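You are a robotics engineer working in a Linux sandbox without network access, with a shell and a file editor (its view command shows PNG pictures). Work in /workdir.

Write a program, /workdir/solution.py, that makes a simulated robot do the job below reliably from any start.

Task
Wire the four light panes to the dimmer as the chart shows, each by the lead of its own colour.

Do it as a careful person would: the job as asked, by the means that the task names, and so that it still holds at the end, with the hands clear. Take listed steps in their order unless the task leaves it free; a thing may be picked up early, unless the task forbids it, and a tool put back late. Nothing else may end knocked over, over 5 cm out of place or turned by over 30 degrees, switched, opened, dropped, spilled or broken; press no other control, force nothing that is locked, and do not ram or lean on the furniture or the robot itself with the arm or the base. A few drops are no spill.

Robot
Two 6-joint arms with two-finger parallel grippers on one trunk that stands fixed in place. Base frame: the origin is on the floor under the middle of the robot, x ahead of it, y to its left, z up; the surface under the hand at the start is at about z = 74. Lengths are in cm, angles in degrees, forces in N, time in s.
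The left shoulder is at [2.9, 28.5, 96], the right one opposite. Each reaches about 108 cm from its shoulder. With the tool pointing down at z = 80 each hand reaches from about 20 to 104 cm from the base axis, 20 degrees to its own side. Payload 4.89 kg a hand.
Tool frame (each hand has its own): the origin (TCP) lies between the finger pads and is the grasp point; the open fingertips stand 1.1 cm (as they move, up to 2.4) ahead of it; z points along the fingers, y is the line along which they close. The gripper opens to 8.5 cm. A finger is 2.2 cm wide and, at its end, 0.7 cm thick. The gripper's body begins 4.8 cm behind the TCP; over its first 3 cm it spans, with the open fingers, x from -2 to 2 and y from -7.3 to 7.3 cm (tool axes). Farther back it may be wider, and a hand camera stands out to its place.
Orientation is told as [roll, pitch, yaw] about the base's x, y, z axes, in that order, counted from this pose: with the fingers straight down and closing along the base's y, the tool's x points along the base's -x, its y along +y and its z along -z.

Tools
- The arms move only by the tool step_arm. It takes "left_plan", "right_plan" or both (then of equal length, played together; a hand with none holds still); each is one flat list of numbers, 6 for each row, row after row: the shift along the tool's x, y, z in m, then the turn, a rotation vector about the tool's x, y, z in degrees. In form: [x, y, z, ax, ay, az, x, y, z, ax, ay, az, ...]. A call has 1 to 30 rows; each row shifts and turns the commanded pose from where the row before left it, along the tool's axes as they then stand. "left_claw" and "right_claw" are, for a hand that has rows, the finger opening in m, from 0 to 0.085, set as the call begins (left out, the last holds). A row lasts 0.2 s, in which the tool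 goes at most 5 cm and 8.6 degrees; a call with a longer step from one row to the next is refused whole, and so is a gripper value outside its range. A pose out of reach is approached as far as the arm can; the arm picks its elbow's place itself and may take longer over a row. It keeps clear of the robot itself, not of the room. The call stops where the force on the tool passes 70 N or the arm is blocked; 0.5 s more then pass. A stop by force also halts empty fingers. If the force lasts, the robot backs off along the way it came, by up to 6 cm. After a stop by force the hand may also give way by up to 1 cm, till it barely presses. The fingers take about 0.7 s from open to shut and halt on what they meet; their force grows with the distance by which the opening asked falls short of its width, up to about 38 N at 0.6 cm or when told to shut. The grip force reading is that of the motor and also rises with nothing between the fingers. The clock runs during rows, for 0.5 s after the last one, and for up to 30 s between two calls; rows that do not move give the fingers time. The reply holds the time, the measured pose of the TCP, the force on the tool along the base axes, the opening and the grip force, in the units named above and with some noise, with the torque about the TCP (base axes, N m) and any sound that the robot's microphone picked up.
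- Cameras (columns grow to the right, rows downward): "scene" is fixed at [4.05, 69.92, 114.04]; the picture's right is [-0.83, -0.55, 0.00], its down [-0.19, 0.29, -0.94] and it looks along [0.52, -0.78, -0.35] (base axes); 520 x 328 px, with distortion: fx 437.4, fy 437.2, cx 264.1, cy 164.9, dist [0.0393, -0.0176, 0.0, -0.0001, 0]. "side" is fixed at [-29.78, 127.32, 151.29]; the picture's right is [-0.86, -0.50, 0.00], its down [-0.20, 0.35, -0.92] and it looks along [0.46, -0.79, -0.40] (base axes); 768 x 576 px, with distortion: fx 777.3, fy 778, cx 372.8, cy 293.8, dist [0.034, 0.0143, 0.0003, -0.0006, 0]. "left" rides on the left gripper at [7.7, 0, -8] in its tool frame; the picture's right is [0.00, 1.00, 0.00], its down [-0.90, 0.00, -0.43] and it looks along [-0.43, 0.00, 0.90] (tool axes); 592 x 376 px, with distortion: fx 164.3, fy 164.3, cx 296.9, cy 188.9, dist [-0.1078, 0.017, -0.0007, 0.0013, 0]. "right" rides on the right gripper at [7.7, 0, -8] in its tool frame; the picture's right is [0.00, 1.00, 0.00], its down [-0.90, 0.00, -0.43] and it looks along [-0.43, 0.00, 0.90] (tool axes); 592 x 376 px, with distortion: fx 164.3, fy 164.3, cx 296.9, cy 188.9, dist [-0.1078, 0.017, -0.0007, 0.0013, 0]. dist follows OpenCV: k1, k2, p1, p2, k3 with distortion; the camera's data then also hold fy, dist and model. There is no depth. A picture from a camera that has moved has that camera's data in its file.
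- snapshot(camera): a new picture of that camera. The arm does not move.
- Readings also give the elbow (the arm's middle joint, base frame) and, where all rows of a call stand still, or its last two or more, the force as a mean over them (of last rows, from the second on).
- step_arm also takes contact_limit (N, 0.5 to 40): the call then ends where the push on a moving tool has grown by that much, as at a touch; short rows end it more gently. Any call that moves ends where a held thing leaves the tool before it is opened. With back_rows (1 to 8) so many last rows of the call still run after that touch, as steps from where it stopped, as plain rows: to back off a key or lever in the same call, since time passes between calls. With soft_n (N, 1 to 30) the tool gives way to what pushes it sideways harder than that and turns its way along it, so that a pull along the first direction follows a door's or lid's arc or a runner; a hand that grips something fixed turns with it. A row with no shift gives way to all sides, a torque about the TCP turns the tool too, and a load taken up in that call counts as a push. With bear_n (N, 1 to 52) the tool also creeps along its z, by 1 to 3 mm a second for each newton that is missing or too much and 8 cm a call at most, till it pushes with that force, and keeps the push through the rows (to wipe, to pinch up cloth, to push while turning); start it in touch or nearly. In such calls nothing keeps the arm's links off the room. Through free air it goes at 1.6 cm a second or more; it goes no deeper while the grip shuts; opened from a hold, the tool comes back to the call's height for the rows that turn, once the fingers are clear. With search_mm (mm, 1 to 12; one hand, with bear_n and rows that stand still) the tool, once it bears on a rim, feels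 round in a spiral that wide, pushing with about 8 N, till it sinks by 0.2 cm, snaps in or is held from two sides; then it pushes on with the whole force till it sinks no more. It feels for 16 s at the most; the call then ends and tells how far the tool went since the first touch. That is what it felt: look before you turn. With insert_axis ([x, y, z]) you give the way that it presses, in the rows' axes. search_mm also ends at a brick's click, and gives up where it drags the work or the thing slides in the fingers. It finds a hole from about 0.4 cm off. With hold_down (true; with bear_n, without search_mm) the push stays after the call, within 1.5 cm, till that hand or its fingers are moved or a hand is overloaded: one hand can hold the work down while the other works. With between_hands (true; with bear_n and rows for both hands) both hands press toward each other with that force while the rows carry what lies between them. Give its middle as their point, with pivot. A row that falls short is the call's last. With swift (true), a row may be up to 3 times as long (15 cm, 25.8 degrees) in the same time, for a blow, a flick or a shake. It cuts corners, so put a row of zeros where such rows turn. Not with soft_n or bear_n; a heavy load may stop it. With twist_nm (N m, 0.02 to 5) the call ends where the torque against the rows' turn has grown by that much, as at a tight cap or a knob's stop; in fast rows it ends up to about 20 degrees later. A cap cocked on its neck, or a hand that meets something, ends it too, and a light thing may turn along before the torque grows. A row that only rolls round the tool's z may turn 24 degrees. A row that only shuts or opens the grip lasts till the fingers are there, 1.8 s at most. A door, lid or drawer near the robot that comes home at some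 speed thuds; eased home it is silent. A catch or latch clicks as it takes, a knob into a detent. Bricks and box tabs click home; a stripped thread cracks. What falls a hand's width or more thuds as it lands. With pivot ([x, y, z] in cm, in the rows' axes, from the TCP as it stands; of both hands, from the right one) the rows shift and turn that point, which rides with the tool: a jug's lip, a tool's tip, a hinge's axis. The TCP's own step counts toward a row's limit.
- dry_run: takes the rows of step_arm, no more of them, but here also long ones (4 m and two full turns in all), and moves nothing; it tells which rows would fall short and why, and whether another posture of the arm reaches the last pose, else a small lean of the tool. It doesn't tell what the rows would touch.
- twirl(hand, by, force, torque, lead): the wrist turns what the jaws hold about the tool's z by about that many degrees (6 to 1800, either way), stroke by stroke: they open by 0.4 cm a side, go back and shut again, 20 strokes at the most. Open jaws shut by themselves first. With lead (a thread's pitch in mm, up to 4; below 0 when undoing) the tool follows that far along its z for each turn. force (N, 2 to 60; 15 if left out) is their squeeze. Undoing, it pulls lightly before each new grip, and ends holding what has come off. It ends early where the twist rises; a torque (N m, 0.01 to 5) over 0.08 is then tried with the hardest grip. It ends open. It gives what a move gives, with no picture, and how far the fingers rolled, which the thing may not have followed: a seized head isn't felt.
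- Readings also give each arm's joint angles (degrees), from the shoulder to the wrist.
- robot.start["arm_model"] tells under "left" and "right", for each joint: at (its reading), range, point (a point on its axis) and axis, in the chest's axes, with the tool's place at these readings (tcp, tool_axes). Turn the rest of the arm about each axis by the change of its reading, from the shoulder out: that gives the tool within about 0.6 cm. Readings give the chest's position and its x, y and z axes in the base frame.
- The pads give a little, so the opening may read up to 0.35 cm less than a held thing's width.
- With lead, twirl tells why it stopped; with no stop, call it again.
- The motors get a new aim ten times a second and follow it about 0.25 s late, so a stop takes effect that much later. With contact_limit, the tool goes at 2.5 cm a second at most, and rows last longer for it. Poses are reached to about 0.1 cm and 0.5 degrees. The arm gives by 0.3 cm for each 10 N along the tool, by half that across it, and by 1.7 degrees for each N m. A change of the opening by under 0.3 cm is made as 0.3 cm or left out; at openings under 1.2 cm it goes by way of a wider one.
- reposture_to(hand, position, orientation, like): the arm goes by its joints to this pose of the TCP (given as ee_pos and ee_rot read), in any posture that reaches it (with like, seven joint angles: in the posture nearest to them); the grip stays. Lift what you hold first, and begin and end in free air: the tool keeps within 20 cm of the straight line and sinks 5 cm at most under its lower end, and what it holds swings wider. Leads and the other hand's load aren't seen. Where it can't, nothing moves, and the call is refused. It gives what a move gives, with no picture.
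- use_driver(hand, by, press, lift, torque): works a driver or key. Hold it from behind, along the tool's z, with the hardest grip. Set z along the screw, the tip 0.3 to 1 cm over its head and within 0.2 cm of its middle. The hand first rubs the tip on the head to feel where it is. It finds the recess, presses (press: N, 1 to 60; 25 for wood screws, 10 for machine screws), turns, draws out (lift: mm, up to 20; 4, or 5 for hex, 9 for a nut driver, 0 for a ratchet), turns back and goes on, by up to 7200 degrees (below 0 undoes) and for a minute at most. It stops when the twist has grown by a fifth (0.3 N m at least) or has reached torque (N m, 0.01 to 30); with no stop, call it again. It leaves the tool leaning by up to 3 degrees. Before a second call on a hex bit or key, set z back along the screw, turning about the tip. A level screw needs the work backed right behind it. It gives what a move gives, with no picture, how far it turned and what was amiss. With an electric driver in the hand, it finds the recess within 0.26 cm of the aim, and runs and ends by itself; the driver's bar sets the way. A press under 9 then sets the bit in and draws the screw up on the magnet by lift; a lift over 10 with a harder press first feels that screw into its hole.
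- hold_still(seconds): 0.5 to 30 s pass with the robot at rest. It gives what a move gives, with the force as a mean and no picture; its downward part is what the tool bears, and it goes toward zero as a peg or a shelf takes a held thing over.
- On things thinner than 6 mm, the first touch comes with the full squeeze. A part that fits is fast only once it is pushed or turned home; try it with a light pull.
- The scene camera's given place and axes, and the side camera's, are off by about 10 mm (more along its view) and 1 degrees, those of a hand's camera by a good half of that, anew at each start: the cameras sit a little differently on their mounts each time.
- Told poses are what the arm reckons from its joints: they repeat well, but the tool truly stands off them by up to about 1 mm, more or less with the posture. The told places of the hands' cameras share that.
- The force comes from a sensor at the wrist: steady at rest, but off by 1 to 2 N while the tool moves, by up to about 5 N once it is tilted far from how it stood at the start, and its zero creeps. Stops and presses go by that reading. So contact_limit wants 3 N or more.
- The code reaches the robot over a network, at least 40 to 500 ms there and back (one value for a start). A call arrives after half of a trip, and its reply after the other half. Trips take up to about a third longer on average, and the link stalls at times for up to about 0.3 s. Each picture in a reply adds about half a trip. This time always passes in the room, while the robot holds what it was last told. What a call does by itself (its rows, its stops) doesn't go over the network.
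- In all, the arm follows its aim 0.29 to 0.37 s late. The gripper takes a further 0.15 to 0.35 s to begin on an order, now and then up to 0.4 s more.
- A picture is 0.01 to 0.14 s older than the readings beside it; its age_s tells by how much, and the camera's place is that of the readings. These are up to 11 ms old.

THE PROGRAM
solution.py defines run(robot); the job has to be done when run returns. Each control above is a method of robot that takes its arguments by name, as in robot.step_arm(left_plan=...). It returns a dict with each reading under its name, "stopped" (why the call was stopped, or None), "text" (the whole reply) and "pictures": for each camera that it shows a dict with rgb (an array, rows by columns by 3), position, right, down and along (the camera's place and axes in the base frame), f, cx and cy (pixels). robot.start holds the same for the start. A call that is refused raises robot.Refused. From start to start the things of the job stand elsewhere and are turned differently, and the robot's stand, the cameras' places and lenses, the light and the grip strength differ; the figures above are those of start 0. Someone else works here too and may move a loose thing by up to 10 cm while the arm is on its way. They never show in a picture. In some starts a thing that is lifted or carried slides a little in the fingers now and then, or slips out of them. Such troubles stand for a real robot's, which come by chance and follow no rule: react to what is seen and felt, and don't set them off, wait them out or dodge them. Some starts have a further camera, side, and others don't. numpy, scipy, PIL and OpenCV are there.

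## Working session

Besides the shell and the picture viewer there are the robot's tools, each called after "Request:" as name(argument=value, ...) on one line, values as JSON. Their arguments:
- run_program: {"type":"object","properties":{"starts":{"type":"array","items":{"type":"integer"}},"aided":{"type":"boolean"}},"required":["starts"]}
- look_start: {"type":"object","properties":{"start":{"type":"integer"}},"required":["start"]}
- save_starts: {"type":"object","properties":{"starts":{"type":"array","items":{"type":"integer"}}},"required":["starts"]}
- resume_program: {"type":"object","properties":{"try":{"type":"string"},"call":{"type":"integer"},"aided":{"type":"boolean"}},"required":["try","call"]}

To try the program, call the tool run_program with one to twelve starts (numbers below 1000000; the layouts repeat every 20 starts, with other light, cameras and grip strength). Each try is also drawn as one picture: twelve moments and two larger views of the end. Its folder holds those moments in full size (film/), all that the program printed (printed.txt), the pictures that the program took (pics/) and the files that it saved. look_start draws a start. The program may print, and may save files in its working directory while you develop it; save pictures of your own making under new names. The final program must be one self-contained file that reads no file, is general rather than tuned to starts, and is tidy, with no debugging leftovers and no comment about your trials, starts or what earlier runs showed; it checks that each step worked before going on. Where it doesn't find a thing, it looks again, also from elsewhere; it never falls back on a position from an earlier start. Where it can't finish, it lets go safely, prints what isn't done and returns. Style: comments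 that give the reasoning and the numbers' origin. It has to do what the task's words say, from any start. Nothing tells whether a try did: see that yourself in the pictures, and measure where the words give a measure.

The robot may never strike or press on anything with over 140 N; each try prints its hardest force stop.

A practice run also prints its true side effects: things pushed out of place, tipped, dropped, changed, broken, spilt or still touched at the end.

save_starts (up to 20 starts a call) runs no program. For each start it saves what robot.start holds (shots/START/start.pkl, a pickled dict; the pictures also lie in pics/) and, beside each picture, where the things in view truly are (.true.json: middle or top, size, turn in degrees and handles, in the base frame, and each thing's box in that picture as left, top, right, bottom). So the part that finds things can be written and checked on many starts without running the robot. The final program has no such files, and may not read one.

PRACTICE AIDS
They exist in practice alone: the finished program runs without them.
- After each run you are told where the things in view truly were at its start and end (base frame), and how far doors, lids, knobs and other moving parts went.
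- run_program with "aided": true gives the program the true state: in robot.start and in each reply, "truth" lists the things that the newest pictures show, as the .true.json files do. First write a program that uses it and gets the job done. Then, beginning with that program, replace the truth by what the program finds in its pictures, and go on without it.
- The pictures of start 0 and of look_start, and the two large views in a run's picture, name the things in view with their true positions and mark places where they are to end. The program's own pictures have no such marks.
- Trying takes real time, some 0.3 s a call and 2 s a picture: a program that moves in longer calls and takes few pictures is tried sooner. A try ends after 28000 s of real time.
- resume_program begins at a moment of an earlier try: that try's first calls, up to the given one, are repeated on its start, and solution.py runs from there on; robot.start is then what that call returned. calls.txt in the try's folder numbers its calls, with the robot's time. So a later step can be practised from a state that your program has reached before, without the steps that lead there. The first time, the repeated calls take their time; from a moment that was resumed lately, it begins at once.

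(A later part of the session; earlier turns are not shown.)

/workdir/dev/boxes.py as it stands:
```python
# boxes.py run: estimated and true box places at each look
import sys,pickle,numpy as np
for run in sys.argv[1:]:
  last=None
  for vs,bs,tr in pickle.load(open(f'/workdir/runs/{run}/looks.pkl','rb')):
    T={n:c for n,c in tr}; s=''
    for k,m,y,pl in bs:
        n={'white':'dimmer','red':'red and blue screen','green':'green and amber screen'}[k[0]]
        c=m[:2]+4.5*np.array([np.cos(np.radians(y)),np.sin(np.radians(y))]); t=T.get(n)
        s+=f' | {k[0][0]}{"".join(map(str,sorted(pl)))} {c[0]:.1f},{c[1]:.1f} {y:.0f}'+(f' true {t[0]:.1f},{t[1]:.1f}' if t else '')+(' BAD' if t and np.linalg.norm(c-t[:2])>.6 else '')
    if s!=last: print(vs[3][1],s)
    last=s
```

Request:
run_program(starts=[14,34,54,74,58,41,49,46,44,55,48,50], aided=true)

```text
start 14: the program ran to its end; ended at 1163 s after 540 calls; force stops 0; side effects: none; picture: runs/030_start14/film.png
truly, at the start (base frame, cm): green lead middle [50.9, -23.6, 74.2]; green plug middle [42.8, -11.5, 74.5], turned 71.0 degrees; green plug middle [47.2, -9.5, 74.5], turned 27.0 degrees; amber lead middle [38.3, 15.4, 74.2]; amber plug middle [35.7, 1.1, 74.5], turned 12.0 degrees; amber plug middle [40.5, 1.0, 74.5], turned 4.0 degrees; red lead middle [50.5, 15.6, 74.2]; red plug middle [50.1, 1.1, 74.5], turned 27.0 degrees; red plug middle [54.9, 1.8, 74.5], turned 14.0 degrees; blue lead middle [34.1, -28.9, 74.2]; blue plug middle [32.8, -14.4, 74.5], turned 147.0 degrees; blue plug middle [37.6, -14.8, 74.5], turned -1.0 degrees; red and blue screen middle [60.3, -23.1, 84.0], turned -86.0 degrees; green and amber screen middle [65.3, 23.9, 83.9], turned -88.0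 degrees; dimmer middle [64.7, 0.0, 77.3], turned -87.0 degrees; brass thumb nut middle [60.0, 43.0, 74.7], turned 90.0 degrees
truly, at the end (base frame, cm): green lead middle [51.3, 9.9, 76.6]; green plug middle [59.4, 28.7, 78.2], turned -86.0 degrees; green plug middle [58.8, 2.0, 78.2], turned 94.0 degrees; amber lead middle [48.6, 3.2, 76.0]; amber plug middle [59.5, -7.2, 78.2], turned 100.0 degrees; amber plug middle [59.8, 18.5, 78.2], turned 96.0 degrees; red lead middle [49.2, -1.6, 76.9]; red plug middle [54.1, -18.4, 78.2], turned -87.0 degrees; red plug middle [58.6, 6.6, 78.2], turned 93.0 degrees; blue lead middle [44.5, -15.1, 75.7]; blue plug middle [59.2, -2.6, 78.2], turned 90.0 degrees; blue plug middle [54.7, -28.6, 78.2], turned -82.0 degrees
plain
#185 carry: a cord holds the hand back
All four panes are wired as the chart shows.
calls 540 real 1278

start 34: the program ran to its end; ended at 1240 s after 569 calls; force stops 0; side effects: none; picture: runs/030_start34/film.png
truly, at the start (base frame, cm): green lead middle [50.9, -23.6, 74.2]; green plug middle [42.8, -11.5, 74.5], turned 71.0 degrees; green plug middle [47.2, -9.5, 74.5], turned 27.0 degrees; amber lead middle [38.3, 15.4, 74.2]; amber plug middle [35.7, 1.1, 74.5], turned 12.0 degrees; amber plug middle [40.5, 1.0, 74.5], turned 4.0 degrees; red lead middle [50.5, 15.6, 74.2]; red plug middle [50.1, 1.1, 74.5], turned 27.0 degrees; red plug middle [54.9, 1.7, 74.5], turned 14.0 degrees; blue lead middle [34.0, -28.9, 74.2]; blue plug middle [32.8, -14.4, 74.5], turned 147.0 degrees; blue plug middle [37.6, -14.8, 74.5], turned -1.0 degrees; green and amber screen middle [65.3, 23.9, 83.9], turned -88.0 degrees; red and blue screen middle [60.3, -23.2, 84.0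], turned -86.0 degrees; brass thumb nut middle [65.5, 40.0, 74.7], turned 90.0 degrees; brass thumb nut middle [60.0, 43.0, 74.7], turned 90.0 degrees
truly, at the end (base frame, cm): green lead middle [46.6, 15.1, 75.7]; green plug middle [59.4, 28.7, 78.2], turned -80.0 degrees; green plug middle [58.8, 2.0, 78.2], turned -85.0 degrees; amber lead middle [46.9, 5.5, 75.9]; amber plug middle [59.5, -7.2, 78.2], turned 100.0 degrees; amber plug middle [59.9, 18.5, 78.2], turned -129.0 degrees; red lead middle [46.5, -5.1, 76.0]; red plug middle [54.7, -18.2, 78.2], turned 91.0 degrees; red plug middle [58.5, 6.5, 78.2], turned -85.0 degrees; blue lead middle [44.6, -15.0, 75.9]; blue plug middle [59.2, -2.6, 78.2], turned 87.0 degrees; blue plug middle [55.3, -28.4, 78.2], turned 71.0 degrees
plain
All four panes are wired as the chart shows.
calls 569 real 1244

start 54: the program ran to its end; ended at 3271 s after 1367 calls; force stops 1, the hardest at 70 N; side effects: lp screen a tipped; lp dimmer tipped; lp dimmer was pushed out of place; picture: runs/030_start54/film.png
truly, at the start (base frame, cm): green lead middle [50.9, -23.6, 74.2]; green plug middle [42.8, -11.5, 74.5], turned 71.0 degrees; green plug middle [47.2, -9.5, 74.5], turned 27.0 degrees; amber lead middle [38.3, 15.4, 74.2]; amber plug middle [35.7, 1.1, 74.5], turned 12.0 degrees; amber plug middle [40.5, 1.0, 74.5], turned 4.0 degrees; red lead middle [50.5, 15.6, 74.2]; red plug middle [50.1, 1.1, 74.5], turned 27.0 degrees; red plug middle [54.9, 1.7, 74.5], turned 14.0 degrees; blue lead middle [34.0, -28.9, 74.2]; blue plug middle [32.8, -14.4, 74.5], turned 147.0 degrees; blue plug middle [37.6, -14.8, 74.5], turned -1.0 degrees; red and blue screen middle [60.3, -23.2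, 84.0], turned -86.0 degrees; dimmer middle [64.7, 0.0, 77.3], turned -87.0 degrees; green and amber screen middle [65.3, 23.9, 83.9], turned -88.0 degrees; wiring chart middle [82.0, -3.5, 91.3], turned -84.0 degrees
truly, at the end (base frame, cm): green lead middle [37.4, 30.3, 79.8]; green plug middle [51.7, 33.9, 84.3], turned -165.0 degrees; green plug middle [30.0, 37.8, 74.6], turned 162.0 degrees; amber lead middle [35.1, 16.7, 74.2]; amber plug middle [35.5, 1.5, 74.5], turned 179.0 degrees; amber plug middle [36.5, 3.4, 74.5], turned -175.0 degrees; red lead middle [39.2, 23.8, 74.2]; red plug middle [36.9, 9.3, 74.5], turned -5.0 degrees; red plug middle [38.1, 9.8, 74.5], turned -8.0 degrees; blue lead middle [39.6, -20.1, 75.5]; blue plug middle [48.7, -5.2, 74.5], turned -88.0 degrees; blue plug middle [54.9, -28.8, 78.2], turned -82.0 degrees; green and amber screen middle [58.4, 30.0, 78.5], turned -78.0 degrees
plain
#184 carry: a cord holds the hand back
#203 take: the fingers shut to 0.2 cm, which is not the plug's width
#276 plug_in: the socket is not in view
#310 plug_in: the socket is not in view
#362 plug_in: the socket is not in view
#383 take: the fingers did not get down to the plug
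#445 plug_in: the socket is not in view
#465 take: something is in the way of the fingers
#479 take: the fingers did not get down to the plug
#578 plug_in: the socket is not in view
#598 take: something is in the way of the fingers
#610 take: something is in the way of the fingers
#707 plug_in: the socket is not in view
#727 take: something is in the way of the fingers
#789 plug_in: the socket is not in view
#809 take: something is in the way of the fingers
#822 take: something is in the way of the fingers
#971 plug_in: the socket is not in view
#991 take: something is in the way of the fingers
#1003 take: the right hand did not arrive: row 12 (right hand): the force on the tool passed its lim
#1015 take: something is in the way of the fingers
#1130 plug_in: the socket is not in view
#1150 take: something is in the way of the fingers
#1210 plug_in: the socket is not in view
#1230 take: something is in the way of the fingers
#1345 plug_in: the socket is not in view
#1365 take: something is in the way of the fingers
Giving up: something is in the way of the fingers
Not done: the red lead in dimmer socket 1; the blue lead in dimmer socket 3; the amber lead in dimmer socket 4; the red lead in its pane's socket; the amber lead in its pane's socket.
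calls 1367 real 2795

start 74: the program ran to its end; ended at 2429 s after 1161 calls; force stops 1, the hardest at 70 N; side effects: none; picture: runs/030_start74/film.png
truly, at the start (base frame, cm): green lead middle [50.9, -23.6, 74.2]; green plug middle [42.8, -11.5, 74.5], turned 71.0 degrees; green plug middle [47.2, -9.5, 74.5], turned 27.0 degrees; amber lead middle [38.3, 15.4, 74.2]; amber plug middle [35.7, 1.1, 74.5], turned 12.0 degrees; amber plug middle [40.5, 1.0, 74.5], turned 4.0 degrees; red lead middle [50.5, 15.6, 74.2]; red plug middle [50.1, 1.1, 74.5], turned 27.0 degrees; red plug middle [54.9, 1.7, 74.5], turned 14.0 degrees; blue lead middle [34.0, -28.9, 74.2]; blue plug middle [32.8, -14.4, 74.5], turned 147.0 degrees; blue plug middle [37.6, -14.8, 74.5], turned -1.0 degrees; red and blue screen middle [60.3, -23.2, 84.0], turned -86.0 degrees; green and amber screen middle [65.3, 23.9, 83.9], turned -88.0 degrees; wiring chart middle [82.0, -3.5, 91.3], turned -84.0 degrees; dimmer middle [64.7, 0.0, 77.3], turned -87.0 degrees
truly, at the end (base frame, cm): green lead middle [49.6, 12.2, 76.3]; green plug middle [59.3, 28.7, 78.2], turned -87.0 degrees; green plug middle [57.3, 1.5, 78.2], turned 92.0 degrees; amber lead middle [46.2, 5.7, 75.7]; amber plug middle [57.6, -7.6, 78.2], turned 93.0 degrees; amber plug middle [59.9, 18.5, 78.2], turned 98.0 degrees; red lead middle [53.6, -2.8, 76.5]; red plug middle [54.3, -18.5, 78.2], turned -86.0 degrees; red plug middle [57.1, 6.1, 78.2], turned -89.0 degrees; blue lead middle [43.2, -16.0, 75.7]; blue plug middle [56.8, -3.2, 78.1], turned -79.0 degrees; blue plug middle [55.0, -28.7, 78.2], turned -82.0 degrees
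7] 11.2 [1, 0, 3, 2]) 2))
#779 press_again: something is in the way of the fingers
# 791 doubtful ((Box(white [59.39,-0.21,78.27] 11.2 [1, 0, 3, 2]) 2))
#800 press_again: something is in the way of the fingers
# 812 doubtful ((Box(white [59.39,-0.21,78.27] 11.2 [1, 0, 3, 2]) 2))
#821 press_again: something is in the way of the fingers
# 833 doubtful ((Box(white [59.39,-0.21,78.27] 11.2 [1, 0, 3, 2]) 2))
#842 press_again: something is in the way of the fingers
# 854 doubtful ((Box(white [59.39,-0.21,78.27] 11.2 [1, 0, 3, 2]) 2))
#863 press_again: something is in the way of the fingers
# 875 doubtful ((Box(white [59.39,-0.21,78.27] 11.2 [1, 0, 3, 2]) 2))
#884 press_again: something is in the way of the fingers
# 896 doubtful ((Box(white [59.39,-0.21,78.27] 11.2 [1, 0, 3, 2]) 2))
#905 press_again: something is in the way of the fingers
# 917 doubtful ((Box(white [59.39,-0.21,78.27] 11.2 [1, 0, 3, 2]) 2))
#926 press_again: something is in the way of the fingers
# 938 doubtful ((Box(white [59.39,-0.21,78.27] 11.2 [1, 0, 3, 2]) 2))
#947 press_again: something is in the way of the fingers
# 959 doubtful ((Box(white [59.39,-0.21,78.27] 11.2 [1, 0, 3, 2]) 2))
#968 press_again: something is in the way of the fingers
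# 980 doubtful ((Box(white [59.39,-0.21,78.27] 11.2 [1, 0, 3, 2]) 2))
#989 press_again: something is in the way of the fingers
# 1001 doubtful ((Box(white [59.39,-0.21,78.27] 11.2 [1, 0, 3, 2]) 2))
#1010 press_again: something is in the way of the fingers
# 1022 doubtful ((Box(white [59.39,-0.21,78.27] 11.2 [1, 0, 3, 2]) 2))
#1031 press_again: something is in the way of the fingers
# 1043 doubtful ((Box(white [59.39,-0.21,78.27] 11.2 [1, 0, 3, 2]) 2))
#1052 press_again: something is in the way of the fingers
# 1064 doubtful ((Box(white [59.39,-0.21,78.27] 11.2 [1, 0, 3, 2]) 2))
#1073 press_again: something is in the way of the fingers
# 1085 doubtful ((Box(white [59.39,-0.21,78.27] 11.2 [1, 0, 3, 2]) 2))
#1094 press_again: something is in the way of the fingers
# 1106 doubtful ((Box(white [59.39,-0.21,78.27] 11.2 [1, 0, 3, 2]) 2))
#1115 press_again: something is in the way of the fingers
# 1127 doubtful ((Box(white [59.39,-0.21,78.27] 11.2 [1, 0, 3, 2]) 2))
#1136 press_again: something is in the way of the fingers
# 1148 doubtful ((Box(white [59.39,-0.21,78.27] 11.2 [1, 0, 3, 2]) 2))
#1157 press_again: something is in the way of the fingers
Giving up: something is in the way of the fingers
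Not done: the blue lead in dimmer socket 3.
calls 1161 real 2211

start 58: the program ran to its end; ended at 1046 s after 509 calls; force stops 0; side effects: none; picture: runs/030_start58/film.png
truly, at the start (base frame, cm): green lead middle [39.7, -15.9, 74.5]; green plug middle [39.1, -1.6, 74.5], turned 4.0 degrees; green plug middle [43.8, -2.3, 74.5], turned -7.0 degrees; amber lead middle [31.6, 25.4, 74.3]; amber plug middle [26.6, 11.8, 74.5], turned -3.0 degrees; amber plug middle [31.3, 10.8, 74.5], turned -8.0 degrees; red lead middle [35.1, 22.7, 74.3]; red plug middle [38.3, 8.5, 74.5], turned 19.0 degrees; red plug middle [42.6, 10.3, 74.5], turned 23.0 degrees; blue lead middle [39.6, -24.8, 74.2]; blue plug middle [31.9, -12.5, 74.5], turned 54.0 degrees; blue plug middle [36.3, -10.7, 74.5], turned 26.0 degrees; green and amber screen middle [58.7, 24.2, 83.9], turned -103.0 degrees; wiring chart middle [74.8, 7.4, 91.3], turned -93.0 degrees; red and blue screen middle [56.5, -23.9, 83.9], turned -99.0 degrees; dimmer middle [59.4, 0.1, 77.3], turned -100.0 degrees
truly, at the end (base frame, cm): green lead middle [41.8, 17.9, 75.9]; green plug middle [54.3, 30.6, 78.2], turned 62.0 degrees; green plug middle [54.2, 3.3, 78.2], turned -97.0 degrees; amber lead middle [40.7, 8.7, 75.8]; amber plug middle [52.7, -5.8, 78.2], turned -100.0 degrees; amber plug middle [52.2, 20.6, 78.2], turned -102.0 degrees; red lead middle [40.8, -3.0, 75.7]; red plug middle [51.6, -17.9, 78.2], turned -108.0 degrees; red plug middle [55.0, 7.8, 78.2], turned 87.0 degrees; blue lead middle [39.5, -13.5, 77.0]; blue plug middle [53.5, -1.2, 78.2], turned -100.0 degrees; blue plug middle [50.1, -28.0, 78.2], turned 68.0 degrees
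forced
# 155 made way white 0
# 172 made way white 0
All four panes are wired as the chart shows.
calls 509 real 1039

start 41: the program ran to its end; ended at 1114 s after 495 calls; force stops 0; side effects: none; picture: runs/030_start41/film.png
truly, at the start (base frame, cm): green lead middle [42.3, -21.2, 74.3]; green plug middle [45.2, -7.4, 74.5], turned 158.0 degrees; green plug middle [50.0, -8.4, 74.5], turned -15.0 degrees; amber lead middle [25.0, 18.3, 74.1]; amber plug middle [29.0, 4.3, 74.5], turned -155.0 degrees; amber plug middle [33.3, 6.4, 74.5], turned -155.0 degrees; red lead middle [44.6, 23.8, 74.2]; red plug middle [43.1, 9.3, 74.5], turned 18.0 degrees; red plug middle [47.9, 9.6, 74.5], turned 9.0 degrees; blue lead middle [38.0, -16.1, 74.3]; blue plug middle [35.1, -2.0, 74.5], turned -178.0 degrees; blue plug middle [39.8, -1.6, 74.5], turned -177.0 degrees; red and blue screen middle [58.4, -23.3, 83.9], turned -85.0 degrees; green and amber screen middle [60.1, 23.0, 83.9], turned -95.0 degrees; brass thumb nut middle [60.5, 40.0, 74.7], turned 90.0 degrees; brass thumb nut middle [55.0, 43.0, 74.7], turned 90.0 degrees
truly, at the end (base frame, cm): green lead middle [42.9, 16.6, 75.6]; green plug middle [55.0, 29.2, 78.2], turned 84.0 degrees; green plug middle [54.1, 2.0, 78.2], turned 91.0 degrees; amber lead middle [41.7, 6.3, 75.8]; amber plug middle [54.3, -7.2, 78.1], turned -97.0 degrees; amber plug middle [54.1, 19.1, 78.2], turned -95.0 degrees; red lead middle [41.7, -7.4, 75.6]; red plug middle [53.7, -19.6, 78.2], turned 102.0 degrees; red plug middle [54.0, 6.6, 78.2], turned 93.0 degrees; blue lead middle [43.9, -15.9, 76.0]; blue plug middle [54.3, -2.6, 78.2], turned 91.0 degrees; blue plug middle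 [54.4, -29.7, 78.2], turned 73.0 degrees
forced
# 207 made way white 0
# 438 made way white 3
All four panes are wired as the chart shows.
calls 495 real 1109

start 49: the program ran to its end; ended at 1133 s after 494 calls; force stops 0; side effects: none; picture: runs/030_start49/film.png
truly, at the start (base frame, cm): green lead middle [45.4, -21.9, 74.2]; green plug middle [42.7, -7.5, 74.5], turned 146.0 degrees; green plug middle [47.5, -7.4, 74.5], turned 5.0 degrees; amber lead middle [28.0, 23.8, 74.3]; amber plug middle [28.0, 8.6, 74.5], turned 12.0 degrees; amber plug middle [31.0, 10.7, 74.5], turned -172.0 degrees; red lead middle [34.6, 17.3, 74.2]; red plug middle [38.8, 3.4, 74.5], turned 28.0 degrees; red plug middle [43.1, 5.4, 74.5], turned 32.0 degrees; blue lead middle [23.1, -15.2, 72.9]; blue plug middle [26.9, -1.2, 74.5], turned -28.0 degrees; blue plug middle [31.1, -3.7, 74.5], turned -27.0 degrees; red and blue screen middle [56.2, -23.2, 83.9], turned -83.0 degrees; green and amber screen middle [59.7, 23.3, 83.9], turned -93.0 degrees; lantern roof middle [72.5, 44.5, 75.6], turned -90.0 degrees; brass thumb nut middle [60.5, 40.0, 74.7], turned 90.0 degrees
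truly, at the end (base frame, cm): green lead middle [42.3, 16.5, 75.8]; green plug middle [54.8, 30.7, 78.2], turned 72.0 degrees; green plug middle [54.1, 2.0, 78.2], turned -89.0 degrees; amber lead middle [41.8, 7.1, 75.8]; amber plug middle [53.9, -7.2, 78.2], turned -143.0 degrees; amber plug middle [54.4, 20.5, 78.2], turned -101.0 degrees; red lead middle [42.9, -3.3, 76.5]; red plug middle [49.9, -18.8, 78.2], turned -85.0 degrees; red plug middle [54.1, 6.6, 78.2], turned -87.0 degrees; blue lead middle [40.2, -15.6, 75.8]; blue plug middle [54.0, -2.6, 78.2], turned 88.0 degrees; blue plug middle [51.1, -29.0, 78.2], turned -83.0 degrees
forced
# 264 made way white 0
# 281 made way white 0
All four panes are wired as the chart shows.
calls 494 real 1110

start 46: the program ran to its end; ended at 1200 s after 576 calls; force stops 0; side effects: none; picture: runs/030_start46/film.png
truly, at the start (base frame, cm): green lead middle [48.5, -19.1, 74.3]; green plug middle [47.3, -5.6, 74.6], turned -109.0 degrees; green plug middle [52.1, -4.2, 74.6], turned -178.0 degrees; amber lead middle [36.8, 27.0, 74.2]; amber plug middle [34.6, 12.6, 74.5], turned 14.0 degrees; amber plug middle [39.4, 12.6, 74.5], turned 5.0 degrees; red lead middle [48.0, 26.5, 74.2]; red plug middle [45.5, 12.1, 74.5], turned 13.0 degrees; red plug middle [50.3, 12.1, 74.5], turned 5.0 degrees; blue lead middle [48.9, -7.6, 74.2]; blue plug middle [38.4, 2.5, 74.5], turned 37.0 degrees; blue plug middle [42.3, 5.4, 74.5], turned 42.0 degrees; red and blue screen middle [61.6, -23.9, 83.9], turned -98.0 degrees; green and amber screen middle [63.4, 24.4, 83.9], turned -103.0 degrees; dimmer middle [62.2, 0.2, 77.3], turned -95.0 degrees; brass thumb nut middle [60.0, 43.0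, 74.7], turned 90.0 degrees
truly, at the end (base frame, cm): green lead middle [45.9, 18.4, 75.6]; green plug middle [59.2, 31.0, 78.2], turned -99.0 degrees; green plug middle [56.7, 3.0, 78.2], turned -93.0 degrees; amber lead middle [46.3, 3.3, 76.1]; amber plug middle [56.0, -6.2, 78.2], turned -101.0 degrees; amber plug middle [56.9, 21.1, 78.2], turned -107.0 degrees; red lead middle [44.4, -3.2, 75.9]; red plug middle [56.8, -18.1, 78.2], turned 86.0 degrees; red plug middle [57.2, 7.6, 78.2], turned 86.0 degrees; blue lead middle [48.7, -13.1, 76.9]; blue plug middle [55.4, -28.2, 78.2], turned -98.0 degrees; blue plug middle [56.4, -1.6, 78.2], turned -95.0 degrees
forced
# 202 made way white 0
#376 carry: a cord holds the hand back
#397 take: the fingers shut to 0.0 cm, which is not the plug's width
#450 carry: a cord holds the hand back
All four panes are wired as the chart shows.
calls 576 real 1325

start 44: the program ran to its end; ended at 1293 s after 624 calls; force stops 1, the hardest at 70 N; side effects: none; picture: runs/030_start44/film.png
truly, at the start (base frame, cm): green lead middle [41.4, -29.3, 74.3]; green plug middle [42.1, -14.8, 74.5], turned -11.0 degrees; green plug middle [46.8, -15.7, 74.5], turned -7.0 degrees; amber lead middle [39.4, 14.3, 74.2]; amber plug middle [29.8, 3.5, 74.5], turned -6.0 degrees; amber plug middle [33.7, 0.8, 74.5], turned -16.0 degrees; red lead middle [44.8, 19.6, 74.3]; red plug middle [40.0, 5.9, 74.6], turned -25.0 degrees; red plug middle [44.7, 5.0, 74.5], turned -7.0 degrees; blue lead middle [39.2, -31.8, 74.4]; blue plug middle [33.0, -18.5, 74.5], turned 38.0 degrees; blue plug middle [37.7, -17.5, 74.6], turned 10.0 degrees; red and blue screen middle [57.1, -23.5, 83.9], turned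 -103.0 degrees; green and amber screen middle [57.7, 23.7, 83.9], turned -84.0 degrees; dimmer middle [60.5, 0.7, 77.3], turned -87.0 degrees; wiring chart middle [80.7, 0.0, 91.3], turned -101.0 degrees
truly, at the end (base frame, cm): green lead middle [44.4, 10.0, 77.7]; green plug middle [52.6, 29.2, 78.2], turned -81.0 degrees; green plug middle [54.8, 2.7, 78.2], turned 93.0 degrees; amber lead middle [46.3, 4.2, 78.6]; amber plug middle [55.2, -6.5, 78.2], turned 94.0 degrees; amber plug middle [53.7, 19.0, 78.2], turned 97.0 degrees; red lead middle [45.5, -2.3, 76.7]; red plug middle [52.7, -17.2, 78.2], turned 79.0 degrees; red plug middle [54.5, 7.3, 78.2], turned 93.0 degrees; blue lead middle [44.6, -9.0, 78.2]; blue plug middle [55.1, -1.9, 78.2], turned -86.0 degrees; blue plug middle [50.4, -27.1, 78.2], turned -105.0 degrees
forced
# 218 made way white 0
#278 take: the fingers did not get down to the plug
All four panes are wired as the chart shows.
calls 624 real 1613

start 55: the program ran to its end; ended at 1103 s after 529 calls; force stops 0; side effects: none; picture: runs/030_start55/film.png
truly, at the start (base frame, cm): green lead middle [42.7, -30.8, 74.2]; green plug middle [43.6, -16.3, 74.5], turned 132.0 degrees; green plug middle [48.2, -17.3, 74.5], turned -9.0 degrees; amber lead middle [40.5, 26.5, 74.3]; amber plug middle [31.6, 13.9, 74.5], turned -28.0 degrees; amber plug middle [34.9, 14.3, 74.5], turned 151.0 degrees; red lead middle [44.2, 20.1, 74.3]; red plug middle [41.2, 4.2, 74.5], turned 172.0 degrees; red plug middle [45.9, 7.8, 74.5], turned 168.0 degrees; blue lead middle [30.5, -27.3, 74.2]; blue plug middle [30.8, -12.8, 74.5], turned 140.0 degrees; blue plug middle [35.5, -13.7, 74.5], turned -7.0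 degrees; green and amber screen middle [55.3, 24.9, 83.9], turned -79.0 degrees; red and blue screen middle [57.3, -23.1, 83.9], turned -91.0 degrees; dimmer middle [58.6, 0.2, 77.3], turned -90.0 degrees; wiring chart middle [77.4, -10.8, 91.3], turned -77.0 degrees
truly, at the end (base frame, cm): green lead middle [38.4, 14.0, 75.5]; green plug middle [48.9, 28.7, 78.2], turned 94.0 degrees; green plug middle [52.9, 2.6, 78.2], turned -89.0 degrees; amber lead middle [46.9, 6.0, 77.5]; amber plug middle [52.8, -6.6, 78.2], turned -90.0 degrees; amber plug middle [51.1, 18.7, 78.2], turned -80.0 degrees; red lead middle [40.4, -5.4, 75.6]; red plug middle [53.0, -19.0, 78.2], turned 105.0 degrees; red plug middle [53.0, 7.2, 78.2], turned 92.0 degrees; blue lead middle [40.4, -15.6, 75.8]; blue plug middle [52.9, -2.0, 78.2], turned 85.0 degrees; blue plug middle [52.8, -29.2, 78.2], turned 78.0 degrees
forced
# 414 made way white 3
All four panes are wired as the chart shows.
calls 529 real 1185

start 48: the program ran to its end; ended at 1102 s after 538 calls; force stops 0; side effects: none; picture: runs/030_start48/film.png
truly, at the start (base frame, cm): green lead middle [36.8, -25.5, 74.4]; green plug middle [42.1, -12.0, 74.5], turned 156.0 degrees; green plug middle [45.9, -14.2, 74.6], turned -25.0 degrees; amber lead middle [50.8, 10.0, 74.2]; amber plug middle [41.1, -0.9, 74.5], turned -26.0 degrees; amber plug middle [45.2, -3.5, 74.5], turned -28.0 degrees; red lead middle [41.3, 28.6, 74.2]; red plug middle [40.6, 14.0, 74.5], turned 21.0 degrees; red plug middle [45.4, 14.6, 74.5], turned 12.0 degrees; blue lead middle [35.6, -26.8, 74.3]; blue plug middle [27.0, -14.8, 74.5], turned 117.0 degrees; blue plug middle [31.3, -13.1, 74.5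], turned 22.0 degrees; green and amber screen middle [56.6, 24.1, 84.0], turned -77.0 degrees; red and blue screen middle [60.4, -24.5, 83.9], turned -91.0 degrees; wiring chart middle [78.1, -10.1, 91.3], turned -88.0 degrees; brass thumb nut middle [60.5, 40.0, 74.7], turned 90.0 degrees
truly, at the end (base frame, cm): green lead middle [39.3, 14.1, 75.7]; green plug middle [50.0, 27.8, 78.2], turned 101.0 degrees; green plug middle [54.0, 3.0, 78.2], turned 78.0 degrees; amber lead middle [40.4, 5.3, 75.8]; amber plug middle [52.3, -6.0, 78.2], turned -104.0 degrees; amber plug middle [52.3, 17.8, 78.2], turned -90.0 degrees; red lead middle [43.6, -2.4, 75.8]; red plug middle [54.7, -19.2, 78.2], turned -93.0 degrees; red plug middle [54.9, 7.5, 78.2], turned 80.0 degrees; blue lead middle [47.6, -15.2, 75.7]; blue plug middle [53.1, -1.5, 78.2], turned -110.0 degrees; blue plug middle [54.6, -29.5, 78.2], turned -92.0 degrees
forced
#231 take: the fingers shut to 0.23 cm, which is not the plug's width
All four panes are wired as the chart shows.
calls 538 real 1242

start 50: the program ran to its end; ended at 1346 s after 611 calls; force stops 0; side effects: none; picture: runs/030_start50/film.png
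truly, at the start (base frame, cm): green lead middle [44.1, -24.3, 74.2]; green plug middle [39.0, -10.7, 74.5], turned 167.0 degrees; green plug middle [43.7, -9.8, 74.5], turned -172.0 degrees; amber lead middle [24.6, 15.1, 74.1]; amber plug middle [25.7, 0.9, 74.5], turned -167.0 degrees; amber plug middle [31.3, 1.7, 74.5], turned -162.0 degrees; red lead middle [41.5, 16.0, 74.2]; red plug middle [41.2, 1.4, 74.5], turned 22.0 degrees; red plug middle [45.9, 2.1, 74.5], turned 14.0 degrees; blue lead middle [31.3, -26.5, 74.2]; blue plug middle [30.2, -12.0, 74.5], turned 146.0 degrees; blue plug middle [35.0, -12.5, 74.5], turned -2.0 degrees; red and blue screen middle [56.4, -26.3, 84.0], turned -116.0 degrees; green and amber screen middle [61.0, 24.0, 83.9], turned -90.0 degrees; lantern roof middle [72.5, 44.5, 75.6], turned -90.0 degrees; brass thumb nut middle [60.5, 40.0, 74.7], turned 90.0 degrees
truly, at the end (base frame, cm): green lead middle [44.1, 13.2, 76.7]; green plug middle [55.3, 29.1, 78.2], turned 90.0 degrees; green plug middle [53.5, 1.4, 78.2], turned 95.0 degrees; amber lead middle [42.2, 5.8, 76.0]; amber plug middle [54.3, -7.8, 78.2], turned -89.0 degrees; amber plug middle [55.3, 18.9, 78.2], turned -91.0 degrees; red lead middle [40.5, -6.8, 75.7]; red plug middle [53.3, -19.2, 78.2], turned 83.0 degrees; red plug middle [53.1, 6.0, 78.2], turned 97.0 degrees; blue lead middle [38.9, -13.8, 75.6]; blue plug middle [53.8, -3.2, 78.2], turned 94.0 degrees; blue plug middle [49.0, -28.5, 78.2], turned 64.0 degrees
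forced
#74 take: the fingers shut to 1.39 cm, which is not the plug's width
#254 carry: a cord holds the hand back
#274 carry: a cord holds the hand back
#293 take: the fingers shut to 0.0 cm, which is not the plug's width
All four panes are wired as the chart shows.
calls 611 real 1407
```

```bash
cd /workdir; python dev/boxes.py 030_start54 | head -12; sed -n '/^> plug_in/,$p' runs/030_start54/log.txt | sed -n '1,175p' | grep -v "follow_box\|pairings\|grasp_for" | sed -e 's/, .insert_axis.*\]//; s/ t[0-9]*\/[0-9]*//' | cut -c1-165
```

```text
42  | w 64.7,0.0 4 true 64.7,0.0 | r 60.2,-23.2 4 true 60.3,-23.2 | g 65.2,23.8 2 true 65.3,23.9
67  | w 64.7,0.0 4 true 64.7,0.0 | r 60.2,-23.4 4 true 60.2,-23.3 | g 65.2,23.8 2 true 65.3,23.9
113  | w 64.7,0.0 4 true 64.7,0.0 | r 60.2,-23.4 4 true 60.2,-23.3 | g0 65.3,23.8 2 true 65.3,23.8
131  | w 64.7,-0.0 4 true 64.7,0.0 | r 60.2,-23.3 4 true 60.2,-23.3 | g0 65.2,23.8 2 true 65.3,23.8
176  | w1 64.7,-0.0 3 true 64.7,0.0 | r 60.2,-23.4 4 true 60.2,-23.3 | g0 65.3,23.7 2 true 65.3,23.8
193  | w1 64.7,0.0 4 true 64.7,0.0 | r 60.2,-23.3 4 true 60.2,-23.3 | g0 65.2,23.8 2 true 65.3,23.8
213  | w1 64.7,0.0 4 true 43.7,15.8 BAD | r 60.2,-23.3 4 true 60.2,-23.3 | g0 65.2,23.8 2 true 58.4,30.0 BAD
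257  | w1 64.7,0.0 4 true 43.7,15.8 BAD | r1 60.2,-23.3 4 true 60.2,-23.3 | g0 65.2,23.8 2 true 58.4,30.0 BAD
393  | w1 64.7,0.0 4 true 43.9,15.8 BAD | r1 60.2,-23.4 4 true 60.2,-23.3 | g0 65.2,23.8 2 true 58.4,30.0 BAD
410  | w1 64.7,0.0 4 true 43.9,15.8 BAD | r1 60.2,-23.3 4 true 60.2,-23.3 | g0 65.2,23.8 2 true 58.4,30.0 BAD
427  | w1 64.7,0.0 4 true 43.9,15.8 BAD | r1 60.1,-23.3 4 true 60.2,-23.3 | g0 65.2,23.8 2 true 58.4,30.0 BAD
462  | w1 64.7,0.0 4 true 43.9,15.8 BAD | r1 60.2,-23.4 4 true 60.2,-23.3 | g0 65.2,23.8 2 true 58.4,30.0 BAD
> plug_in (Box(green [60.74,23.62,78.27] 2.1 []) 0)
  #76 L 9r [37.41,-5.15,85.64] [0.0,-3.5,174.9] F[-0.3,0.5,-1.0] g1.09 {'cl': 4.5} 
  #77 L 5r [39.31,0.20,86.47] [0.1,-7.8,-157.4] F[-0.4,0.0,0.3] g1.09 {'cl': 4.5} 
  #78 L 4r [41.14,5.51,87.09] [-0.2,-11.3,-129.4] F[-0.6,-0.1,-0.1] g1.09 {'cl': 4.5} 
  #79 L 5r [43.07,10.83,87.80] [0.1,-15.3,-101.9] F[-0.7,-0.8,-0.2] g1.09 {'cl': 4.5} 
  #80 L 5r [44.91,16.22,88.55] [-0.2,-19.3,-74.2] F[-0.9,-1.2,-0.8] g1.09 {'cl': 4.5} 
  #81 L 5r [46.78,21.47,89.22] [0.0,-23.2,-46.4] F[-0.6,-1.6,-1.6] g1.09 {'cl': 4.5} 
  #82 L 4r [48.71,26.83,89.93] [0.0,-26.9,-18.7] F[0.1,-1.8,-1.9] g1.09 {'cl': 4.5} 
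  #83 L 5r [50.08,30.85,90.48] [0.0,-30.1,2.1] F[1.3,-1.4,-2.6] g1.09 {'cl': 4.5} 
  #84 snap left
> hold_box (Box(green [60.80,23.64,78.25] 2.3 []) 0)
  #85 R 20r [62.69,17.87,85.68] [-8.1,-32.7,59.4] F[-0.7,0.1,-0.9] g0.0 {'right_claw': 0.0} 
  #86 R 1r [62.57,17.90,83.41] [-8.1,-32.7,59.4] F[-0.8,0.2,-0.7] g0.0 {'cl': 6} 
  #87 R 8r [62.59,17.92,83.21] [-8.1,-32.7,59.4] F[0.3,0.7,-0.2] g0.0 {'cl': 4} STOP row 4 (right hand): limit
  #88 R 5r [62.55,17.89,83.16] [-8.7,-33.8,59.8] F[-5.7,-4.3,42.9] g0.0 {'bear_n': 45.0, 'hold_down': True} 
  #89 R 6r [62.49,17.87,83.16] [-9.4,-34.7,60.1] F[6.5,1.5,44.5] g0.0 {'bear_n': 45.0, 'hold_down': True} 
< hold_box 0.00 
  #90 L 5r [55.41,31.04,86.61] [0.1,-30.2,2.0] F[0.3,0.0,-2.3] g1.09 {'cl': 4.5}  rF[6,1,44]
  #91 snap left
> find_hole (Box(green [60.82,23.65,78.26] 2.3 []) 0 0.00)
  #92 L 1r [55.86,30.43,86.21] [-0.2,-22.4,2.4] F[0.4,0.1,-1.5] g1.09 {'cl': 4.5}  rF[6,1,44]
  #93 L 1r [56.11,29.82,85.78] [0.1,-15.3,2.3] F[0.3,0.0,-1.2] g1.09 {'cl': 4.5}  rF[7,4,44]
  #94 L 1r [56.49,29.22,85.41] [0.1,-7.7,2.3] F[-0.2,0.4,-0.7] g1.09 {'cl': 4.5}  rF[6,5,44]
  #95 L 1r [56.91,28.57,84.98] [0.2,0.2,1.8] F[0.3,0.9,-0.9] g1.09 {'cl': 4.5}  rF[6,4,44]
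  #96 L 3r [56.82,28.58,80.18] [-0.3,0.0,2.3] F[0.1,0.5,0.1] g1.09 {'cl': 4.5}  rF[6,4,44]
  #97 L 1r [57.20,28.58,80.11] [0.2,0.1,2.3] F[-0.6,0.6,0.1] g1.09 {'cl': 12}  rF[6,4,44]
  #98 L 13r [58.36,28.67,80.15] [-0.1,0.4,2.4] F[-6.6,0.9,-3.4] g1.09 {'cl': 11}  rF[6,4,44]
> push_home (Box(green [60.82,23.65,78.26] 2.3 []) 0)
  #99 L 3r [58.45,28.69,80.16] [-0.1,0.5,2.4] F[-10.2,0.6,-2.2] g1.09   rF[6,4,44]
  #100 L 3r [58.49,28.69,80.12] [-0.1,-0.1,2.3] F[-12.5,0.0,0.5] g1.09   rF[7,4,44]
  #101 L 3r [58.80,28.70,80.13] [-0.1,-0.2,2.3] F[-9.3,-0.6,-0.2] g1.09   heard: snap rF[7,4,44]
  #102 L 1r [58.80,28.69,80.10] [-0.1,-0.3,2.3] F[0.0,0.7,-0.4] g2.16 {'left_claw': 0.022}  rF[6,4,44]
  #103 L 3r [59.07,28.79,82.69] [0.0,-0.8,2.3] F[0.1,0.3,-1.0] g2.16   rF[6,4,44]
  #104 R 3r [62.19,17.79,84.91] [-8.1,-32.4,59.4] F[-0.3,1.0,-1.4] g0.0  
  #105 L 1r [56.07,28.64,85.06] [0.0,-0.7,2.3] F[0.3,-0.2,-0.8] g2.16  
> look_over ((47 14 24))
  #106 R 13r [44.29,-14.29,91.02] [-0.2,-39.9,0.4] F[0.9,1.1,-0.6] g8.52 {'right_claw': 0.085} 
  #107 L 8r [44.18,13.76,91.01] [-0.1,-39.9,0.2] F[1.7,-0.6,-3.2] g8.52 {'left_claw': 0.085} 
  #108 snap left
  #109 snap right
  #110 L 8r [47.06,13.76,98.00] [-0.3,-0.3,0.2] F[-0.1,0.8,-0.1] g8.52 {'left_claw': 0.085} 
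  #111 R 8r [47.01,-14.31,98.01] [0.3,0.1,0.1] F[0.1,-0.4,-0.5] g8.52 {'right_claw': 0.085} 
  #112 snap left
  #113 snap right
< choose Grasp(left green [33.63,7.24] h130 s0.96 to=None [32.91,8.07,76.47] [0,0,-50] o2.2) 
> take (Grasp(left green [33.63,7.24] h130 s0.96 to=None [32.91,8.07,76.47] [0,0,-50] o2.2))
  #114 R 11r [35.78,-37.88,118.07] [-0.1,-0.2,0.1] F[0.4,0.8,-0.2] g0.0 {'right_claw': 0.0} 
  #115 L 9r [32.81,8.20,84.97] [-0.2,0.6,-49.8] F[0.2,0.9,-0.2] g2.16 {'left_claw': 0.022} 
  #116 snap left
< aim Grasp(left green [33.83,7.08] h130 s0.96 to=None [33.11,7.92,76.47] [0,0,-50] o2.2) 
  #117 L 3r [33.11,7.89,77.30] [0.1,0.0,-49.7] F[0.0,0.4,-0.3] g2.16 {'cl': 6} 
  #118 L 5r [33.16,7.89,76.50] [-0.1,-0.4,-49.2] F[-0.3,0.0,0.0] g2.16 {'cl': 4} 
  #119 L 1r [33.16,7.89,76.45] [-0.1,-0.4,-49.2] F[0.2,0.2,-0.2] g1.09 {'left_claw': 0.0} 
> put_down ()
  #120 L 17r [43.16,-4.09,77.63] [0.1,0.1,-49.3] F[0.0,0.8,0.7] g1.09 {'cl': 4.5} 
  #121 L 6r [43.17,-4.10,76.53] [0.1,0.1,-49.3] F[-0.2,-0.1,0.0] g1.09 {'cl': 4} 
  #122 L 1r [43.16,-4.10,76.53] [0.1,0.1,-49.3] F[-0.1,0.0,0.2] g2.24 {'left_claw': 0.022} 
  #123 L 3r [43.14,-4.09,85.00] [0.1,0.0,-49.3] F[-0.2,0.5,-0.5] g2.24  
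> look_over ((47 14 24))
  #124 L 14r [44.15,13.76,91.01] [-0.2,-39.8,0.1] F[1.1,-0.9,-2.3] g8.48 {'left_claw': 0.085} 
  #125 R 12r [44.35,-14.39,90.94] [-0.1,-40.1,-0.3] F[0.7,0.7,-0.3] g8.52 {'right_claw': 0.085} 
  #126 snap left
  #127 snap right
  #128 L 8r [47.00,13.69,97.96] [0.2,-0.3,0.0] F[-0.1,0.6,-0.2] g8.48 {'left_claw': 0.085} 
  #129 R 8r [47.02,-14.24,97.97] [0.1,0.3,0.0] F[-0.2,0.7,-0.4] g8.52 {'right_claw': 0.085} 
  #130 snap left
  #131 snap right
< choose Grasp(left green [42.17,-6.02] h158 s0.97 to=('white', 1) [42.40,-6.12,76.47] [0,0,-202] o2.2) 
> take (Grasp(left green [42.17,-6.02] h158 s0.97 to=('white', 1) [42.40,-6.12,76.47] [0,0,-202] o2.2))
  #132 R 11r [35.93,-37.96,117.99] [-0.1,-0.1,0.1] F[0.3,0.5,-0.2] g0.0 {'right_claw': 0.0} 
  #133 L 28r [42.49,-6.13,85.07] [-0.1,0.0,157.5] F[-0.2,0.8,0.3] g2.19 {'left_claw': 0.022} 
  #134 snap left
< aim Grasp(left green [42.06,-6.03] h158 s0.95 to=('white', 1) [42.29,-6.13,76.47] [0,0,-202] o2.2) 
  #135 L 3r [42.29,-6.21,80.48] [-0.1,0.0,157.5] F[-0.3,0.1,0.0] g2.19 {'cl': 6} 
  #136 snap left
< aim Grasp(left green [42.12,-6.00] h158 s0.93 to=('white', 1) [42.36,-6.10,76.47] [0,0,-202] o2.2) 
  #137 L 2r [42.28,-6.11,77.19] [0.3,0.2,157.5] F[-0.2,0.2,0.5] g2.19 {'cl': 6} 
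  #138 L 2r [42.40,-6.09,77.30] [-0.1,-0.1,157.5] F[-0.2,0.3,0.4] g2.19 {'cl': 8} 
  #139 L 5r [42.38,-6.11,76.46] [-0.1,-0.1,157.5] F[0.4,-0.1,0.3] g2.19 {'cl': 4} 
  #140 L 1r [42.38,-6.11,76.46] [-0.1,-0.1,157.5] F[0.2,-0.2,0.2] g1.09 {'left_claw': 0.0} 
> plug_in (Box(white [60.17,-0.28,78.26] 3.5 []) 1)
  #141 L 9r [43.29,-4.68,85.73] [0.2,-4.3,-175.1] F[-0.5,1.2,0.0] g1.09 {'cl': 4.5} 
  #142 L 5r [44.33,-3.51,86.43] [-0.3,-7.9,-147.5] F[-0.6,0.1,0.2] g1.09 {'cl': 4.5} 
  #143 L 5r [45.22,-2.13,87.22] [0.1,-12.1,-120.1] F[-0.7,-0.1,0.0] g1.09 {'cl': 4.5} 
  #144 L 4r [46.15,-0.73,87.87] [-0.2,-16.1,-92.4] F[-1.3,-0.5,0.0] g1.09 {'cl': 4.5} 
  #145 L 4r [47.18,0.61,88.71] [0.1,-20.3,-65.2] F[-0.6,-1.0,-0.5] g1.09 {'cl': 4.5} 
  #146 L 4r [48.15,1.80,89.34] [0.2,-23.7,-37.8] F[-0.2,-1.0,-0.8] g1.09 {'cl': 4.5} 
  #147 L 5r [49.04,3.18,90.07] [-0.3,-28.1,-10.3] F[0.3,-0.9,-2.0] g1.09 {'cl': 4.5} 
  #148 L 4r [49.47,3.92,90.45] [0.4,-30.2,3.6] F[0.8,-0.2,-2.1] g1.09 {'cl': 4.5} 
  #149 snap left
> hold_box (Box(white [60.17,-0.29,78.24] 3.6 []) 1)
  #150 R 17r [65.07,-5.76,85.98] [12.0,-0.2,3.4] F[0.2,0.4,0.2] g0.0 {'right_claw': 0.0} 
  #151 R 1r [65.05,-5.85,83.77] [12.0,-0.2,3.9] F[-0.4,0.6,-0.3] g0.0 {'cl': 6} 
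  #152 R 8r [65.05,-5.86,83.02] [11.8,0.3,3.9] F[0.0,0.3,0.5] g0.0 {'cl': 4} STOP row 6 (right hand): limit
  #153 R 5r [65.05,-5.87,82.97] [12.1,0.0,3.9] F[-11.9,-3.9,44.6] g0.0 {'bear_n': 45.0, 'hold_down': True} 
  #154 R 7r [65.00,-5.89,82.97] [12.5,-1.1,3.9] F[11.3,2.6,45.7] g0.0 {'bear_n': 45.0, 'hold_down': True} 
< hold_box -12.00 
  #155 L 5r [54.74,4.18,86.63] [0.3,-30.2,3.6] F[0.2,-0.6,-1.5] g1.09 {'cl': 4.5}  rF[10,2,46]
  #156 snap left
> find_hole (Box(white [60.22,-0.28,78.27] 3.5 []) 1 -12.00)
  #157 L 2r [55.33,3.40,86.00] [-4.1,-20.1,3.7] F[0.1,-0.2,-1.2] g1.09 {'cl': 4.5}  rF[10,2,46]
  #158 L 2r [55.77,2.89,85.63] [-7.8,-10.0,3.3] F[-0.6,0.1,-1.2] g1.09 {'cl': 4.5}  rF[10,3,46]
  #159 L 2r [56.36,2.16,84.94] [-12.2,0.0,3.7] F[-0.7,-0.2,0.0] g1.09 {'cl': 4.5}  rF[10,3,46]
  #160 L 3r [56.29,2.20,80.16] [-11.8,0.1,3.3] F[-1.0,-0.3,0.3] g1.09 {'cl': 4.5}  rF[10,2,46]
  #161 L 1r [56.59,2.25,80.13] [-11.8,0.0,3.3] F[-0.8,-0.2,0.4] g1.09 {'cl': 12}  rF[10,3,46]
  #162 L 13r [57.83,2.27,80.08] [-12.2,0.4,3.6] F[-11.0,-0.6,1.8] g1.09 {'cl': 11}  rF[10,3,46]
> push_home (Box(white [60.22,-0.28,78.27] 3.5 []) 1)
  #163 L 3r [57.91,2.30,80.09] [-12.2,0.5,3.5] F[-13.3,-1.4,2.8] g1.09   rF[11,3,45]
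  #164 L 3r [58.15,2.31,80.05] [-12.2,-0.4,3.6] F[-9.9,-2.4,1.0] g1.09   heard: snap rF[10,2,46]
  #165 L 1r [58.50,2.38,80.11] [-12.1,-1.0,3.6] F[-1.0,-0.2,0.2] g2.16 {'left_claw': 0.022}  rF[10,2,46]
  #166 L 3r [58.41,2.86,82.56] [-12.2,-1.0,3.6] F[-0.9,-0.6,-0.2] g2.16   rF[10,2,45]
  #167 R 3r [64.32,-5.97,85.07] [11.8,0.1,3.8] F[-0.3,-0.1,-0.8] g0.0  
  #168 L 1r [55.42,2.68,84.88] [-12.1,-0.9,3.5] F[-0.6,-0.4,0.0] g2.16  
> look_over ((47 14 24))
  #169 L 10r [44.14,13.74,90.94] [-0.4,-39.9,0.6] F[1.3,-0.8,-2.8] g8.52 {'left_claw': 0.085} 
  #170 R 14r [44.22,-14.30,91.11] [0.3,-39.8,-0.2] F[0.6,0.3,-0.3] g8.52 {'right_claw': 0.085} 
  #171 snap left
  #172 snap right
  #173 R 8r [47.02,-14.24,97.97] [-0.2,0.1,0.0] F[0.0,0.0,-1.0] g8.52 {'right_claw': 0.085} 
  #174 L 8r [46.97,13.72,97.99] [0.2,-0.1,-0.1] F[-0.5,0.6,-0.1] g8.52 {'left_claw': 0.085} 
  #175 snap left
  #176 snap right
< choose Grasp(left red [54.58,2.32] h-88 s0.93 to=None [54.18,4.06,76.70] [0,-20,-64] o2.8) 
> take (Grasp(left red [54.58,2.32] h-88 s0.93 to=None [54.18,4.06,76.70] [0,-20,-64] o2.8))
  #177 R 11r [35.81,-37.98,117.92] [0.2,0.1,0.0] F[0.8,0.1,-0.4] g0.0 {'right_claw': 0.0} 
  #178 L 13r [54.19,3.99,85.22] [-0.4,-20.1,-63.5] F[-1.2,-0.4,-0.2] g2.87 {'left_claw': 0.028} 
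  #179 snap left
< aim Grasp(left red [54.63,2.22] h-90 s0.98 to=None [54.23,3.96,76.70] [0,-20,-64] o2.8) 
  #180 L 3r [54.26,4.01,77.48] [0.1,-20.2,-63.7] F[-1.1,-0.5,0.0] g2.87 {'cl': 6} 
  #181 L 4r [54.25,3.99,76.70] [0.2,-19.6,-63.2] F[-0.3,-1.1,-0.5] g2.87 {'cl': 4} 
  #182 L 1r [54.25,3.99,76.74] [0.2,-19.7,-63.2] F[-0.7,-1.4,0.7] g1.09 {'left_claw': 0.0} 
> put_down ()
  #183 L 30r [54.25,4.05,95.57] [0.2,-19.7,-63.2] F[-0.9,-0.8,-1.1] g0.0 {'cl': 4.5} STOP row 10 (left hand): the held thing left the tool heard: thud
  #184 L 3r [54.29,3.99,90.03] [0.2,-19.6,-63.2] F[-1.0,-0.8,-0.2] g0.0  
! TROUBLE in carry : a cord holds the hand back
  #185 L 1r [54.29,3.99,90.03] [0.2,-19.6,-63.2] F[-0.9,-0.8,-0.3] g2.87 {'left_claw': 0.028} 
> look_over ((47 14 24))
  #186 L 13r [44.08,13.73,90.94] [-0.1,-40.2,0.0] F[1.1,-1.1,-3.0] g8.52 {'left_claw': 0.085} 
  #187 R 12r [44.17,-14.25,91.01] [0.1,-39.8,-0.2] F[0.9,1.0,-0.8] g8.52 {'right_claw': 0.085} 
  #188 snap left
  #189 snap right
  #190 L 8r [47.05,13.70,98.00] [-0.1,0.1,0.1] F[-0.1,0.3,0.0] g8.52 {'left_claw': 0.085} 
  #191 R 8r [47.03,-14.24,98.02] [-0.2,-0.4,0.0] F[0.6,-0.2,-0.9] g8.52 {'right_claw': 0.085} 
  #192 snap left
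  #193 snap right
```

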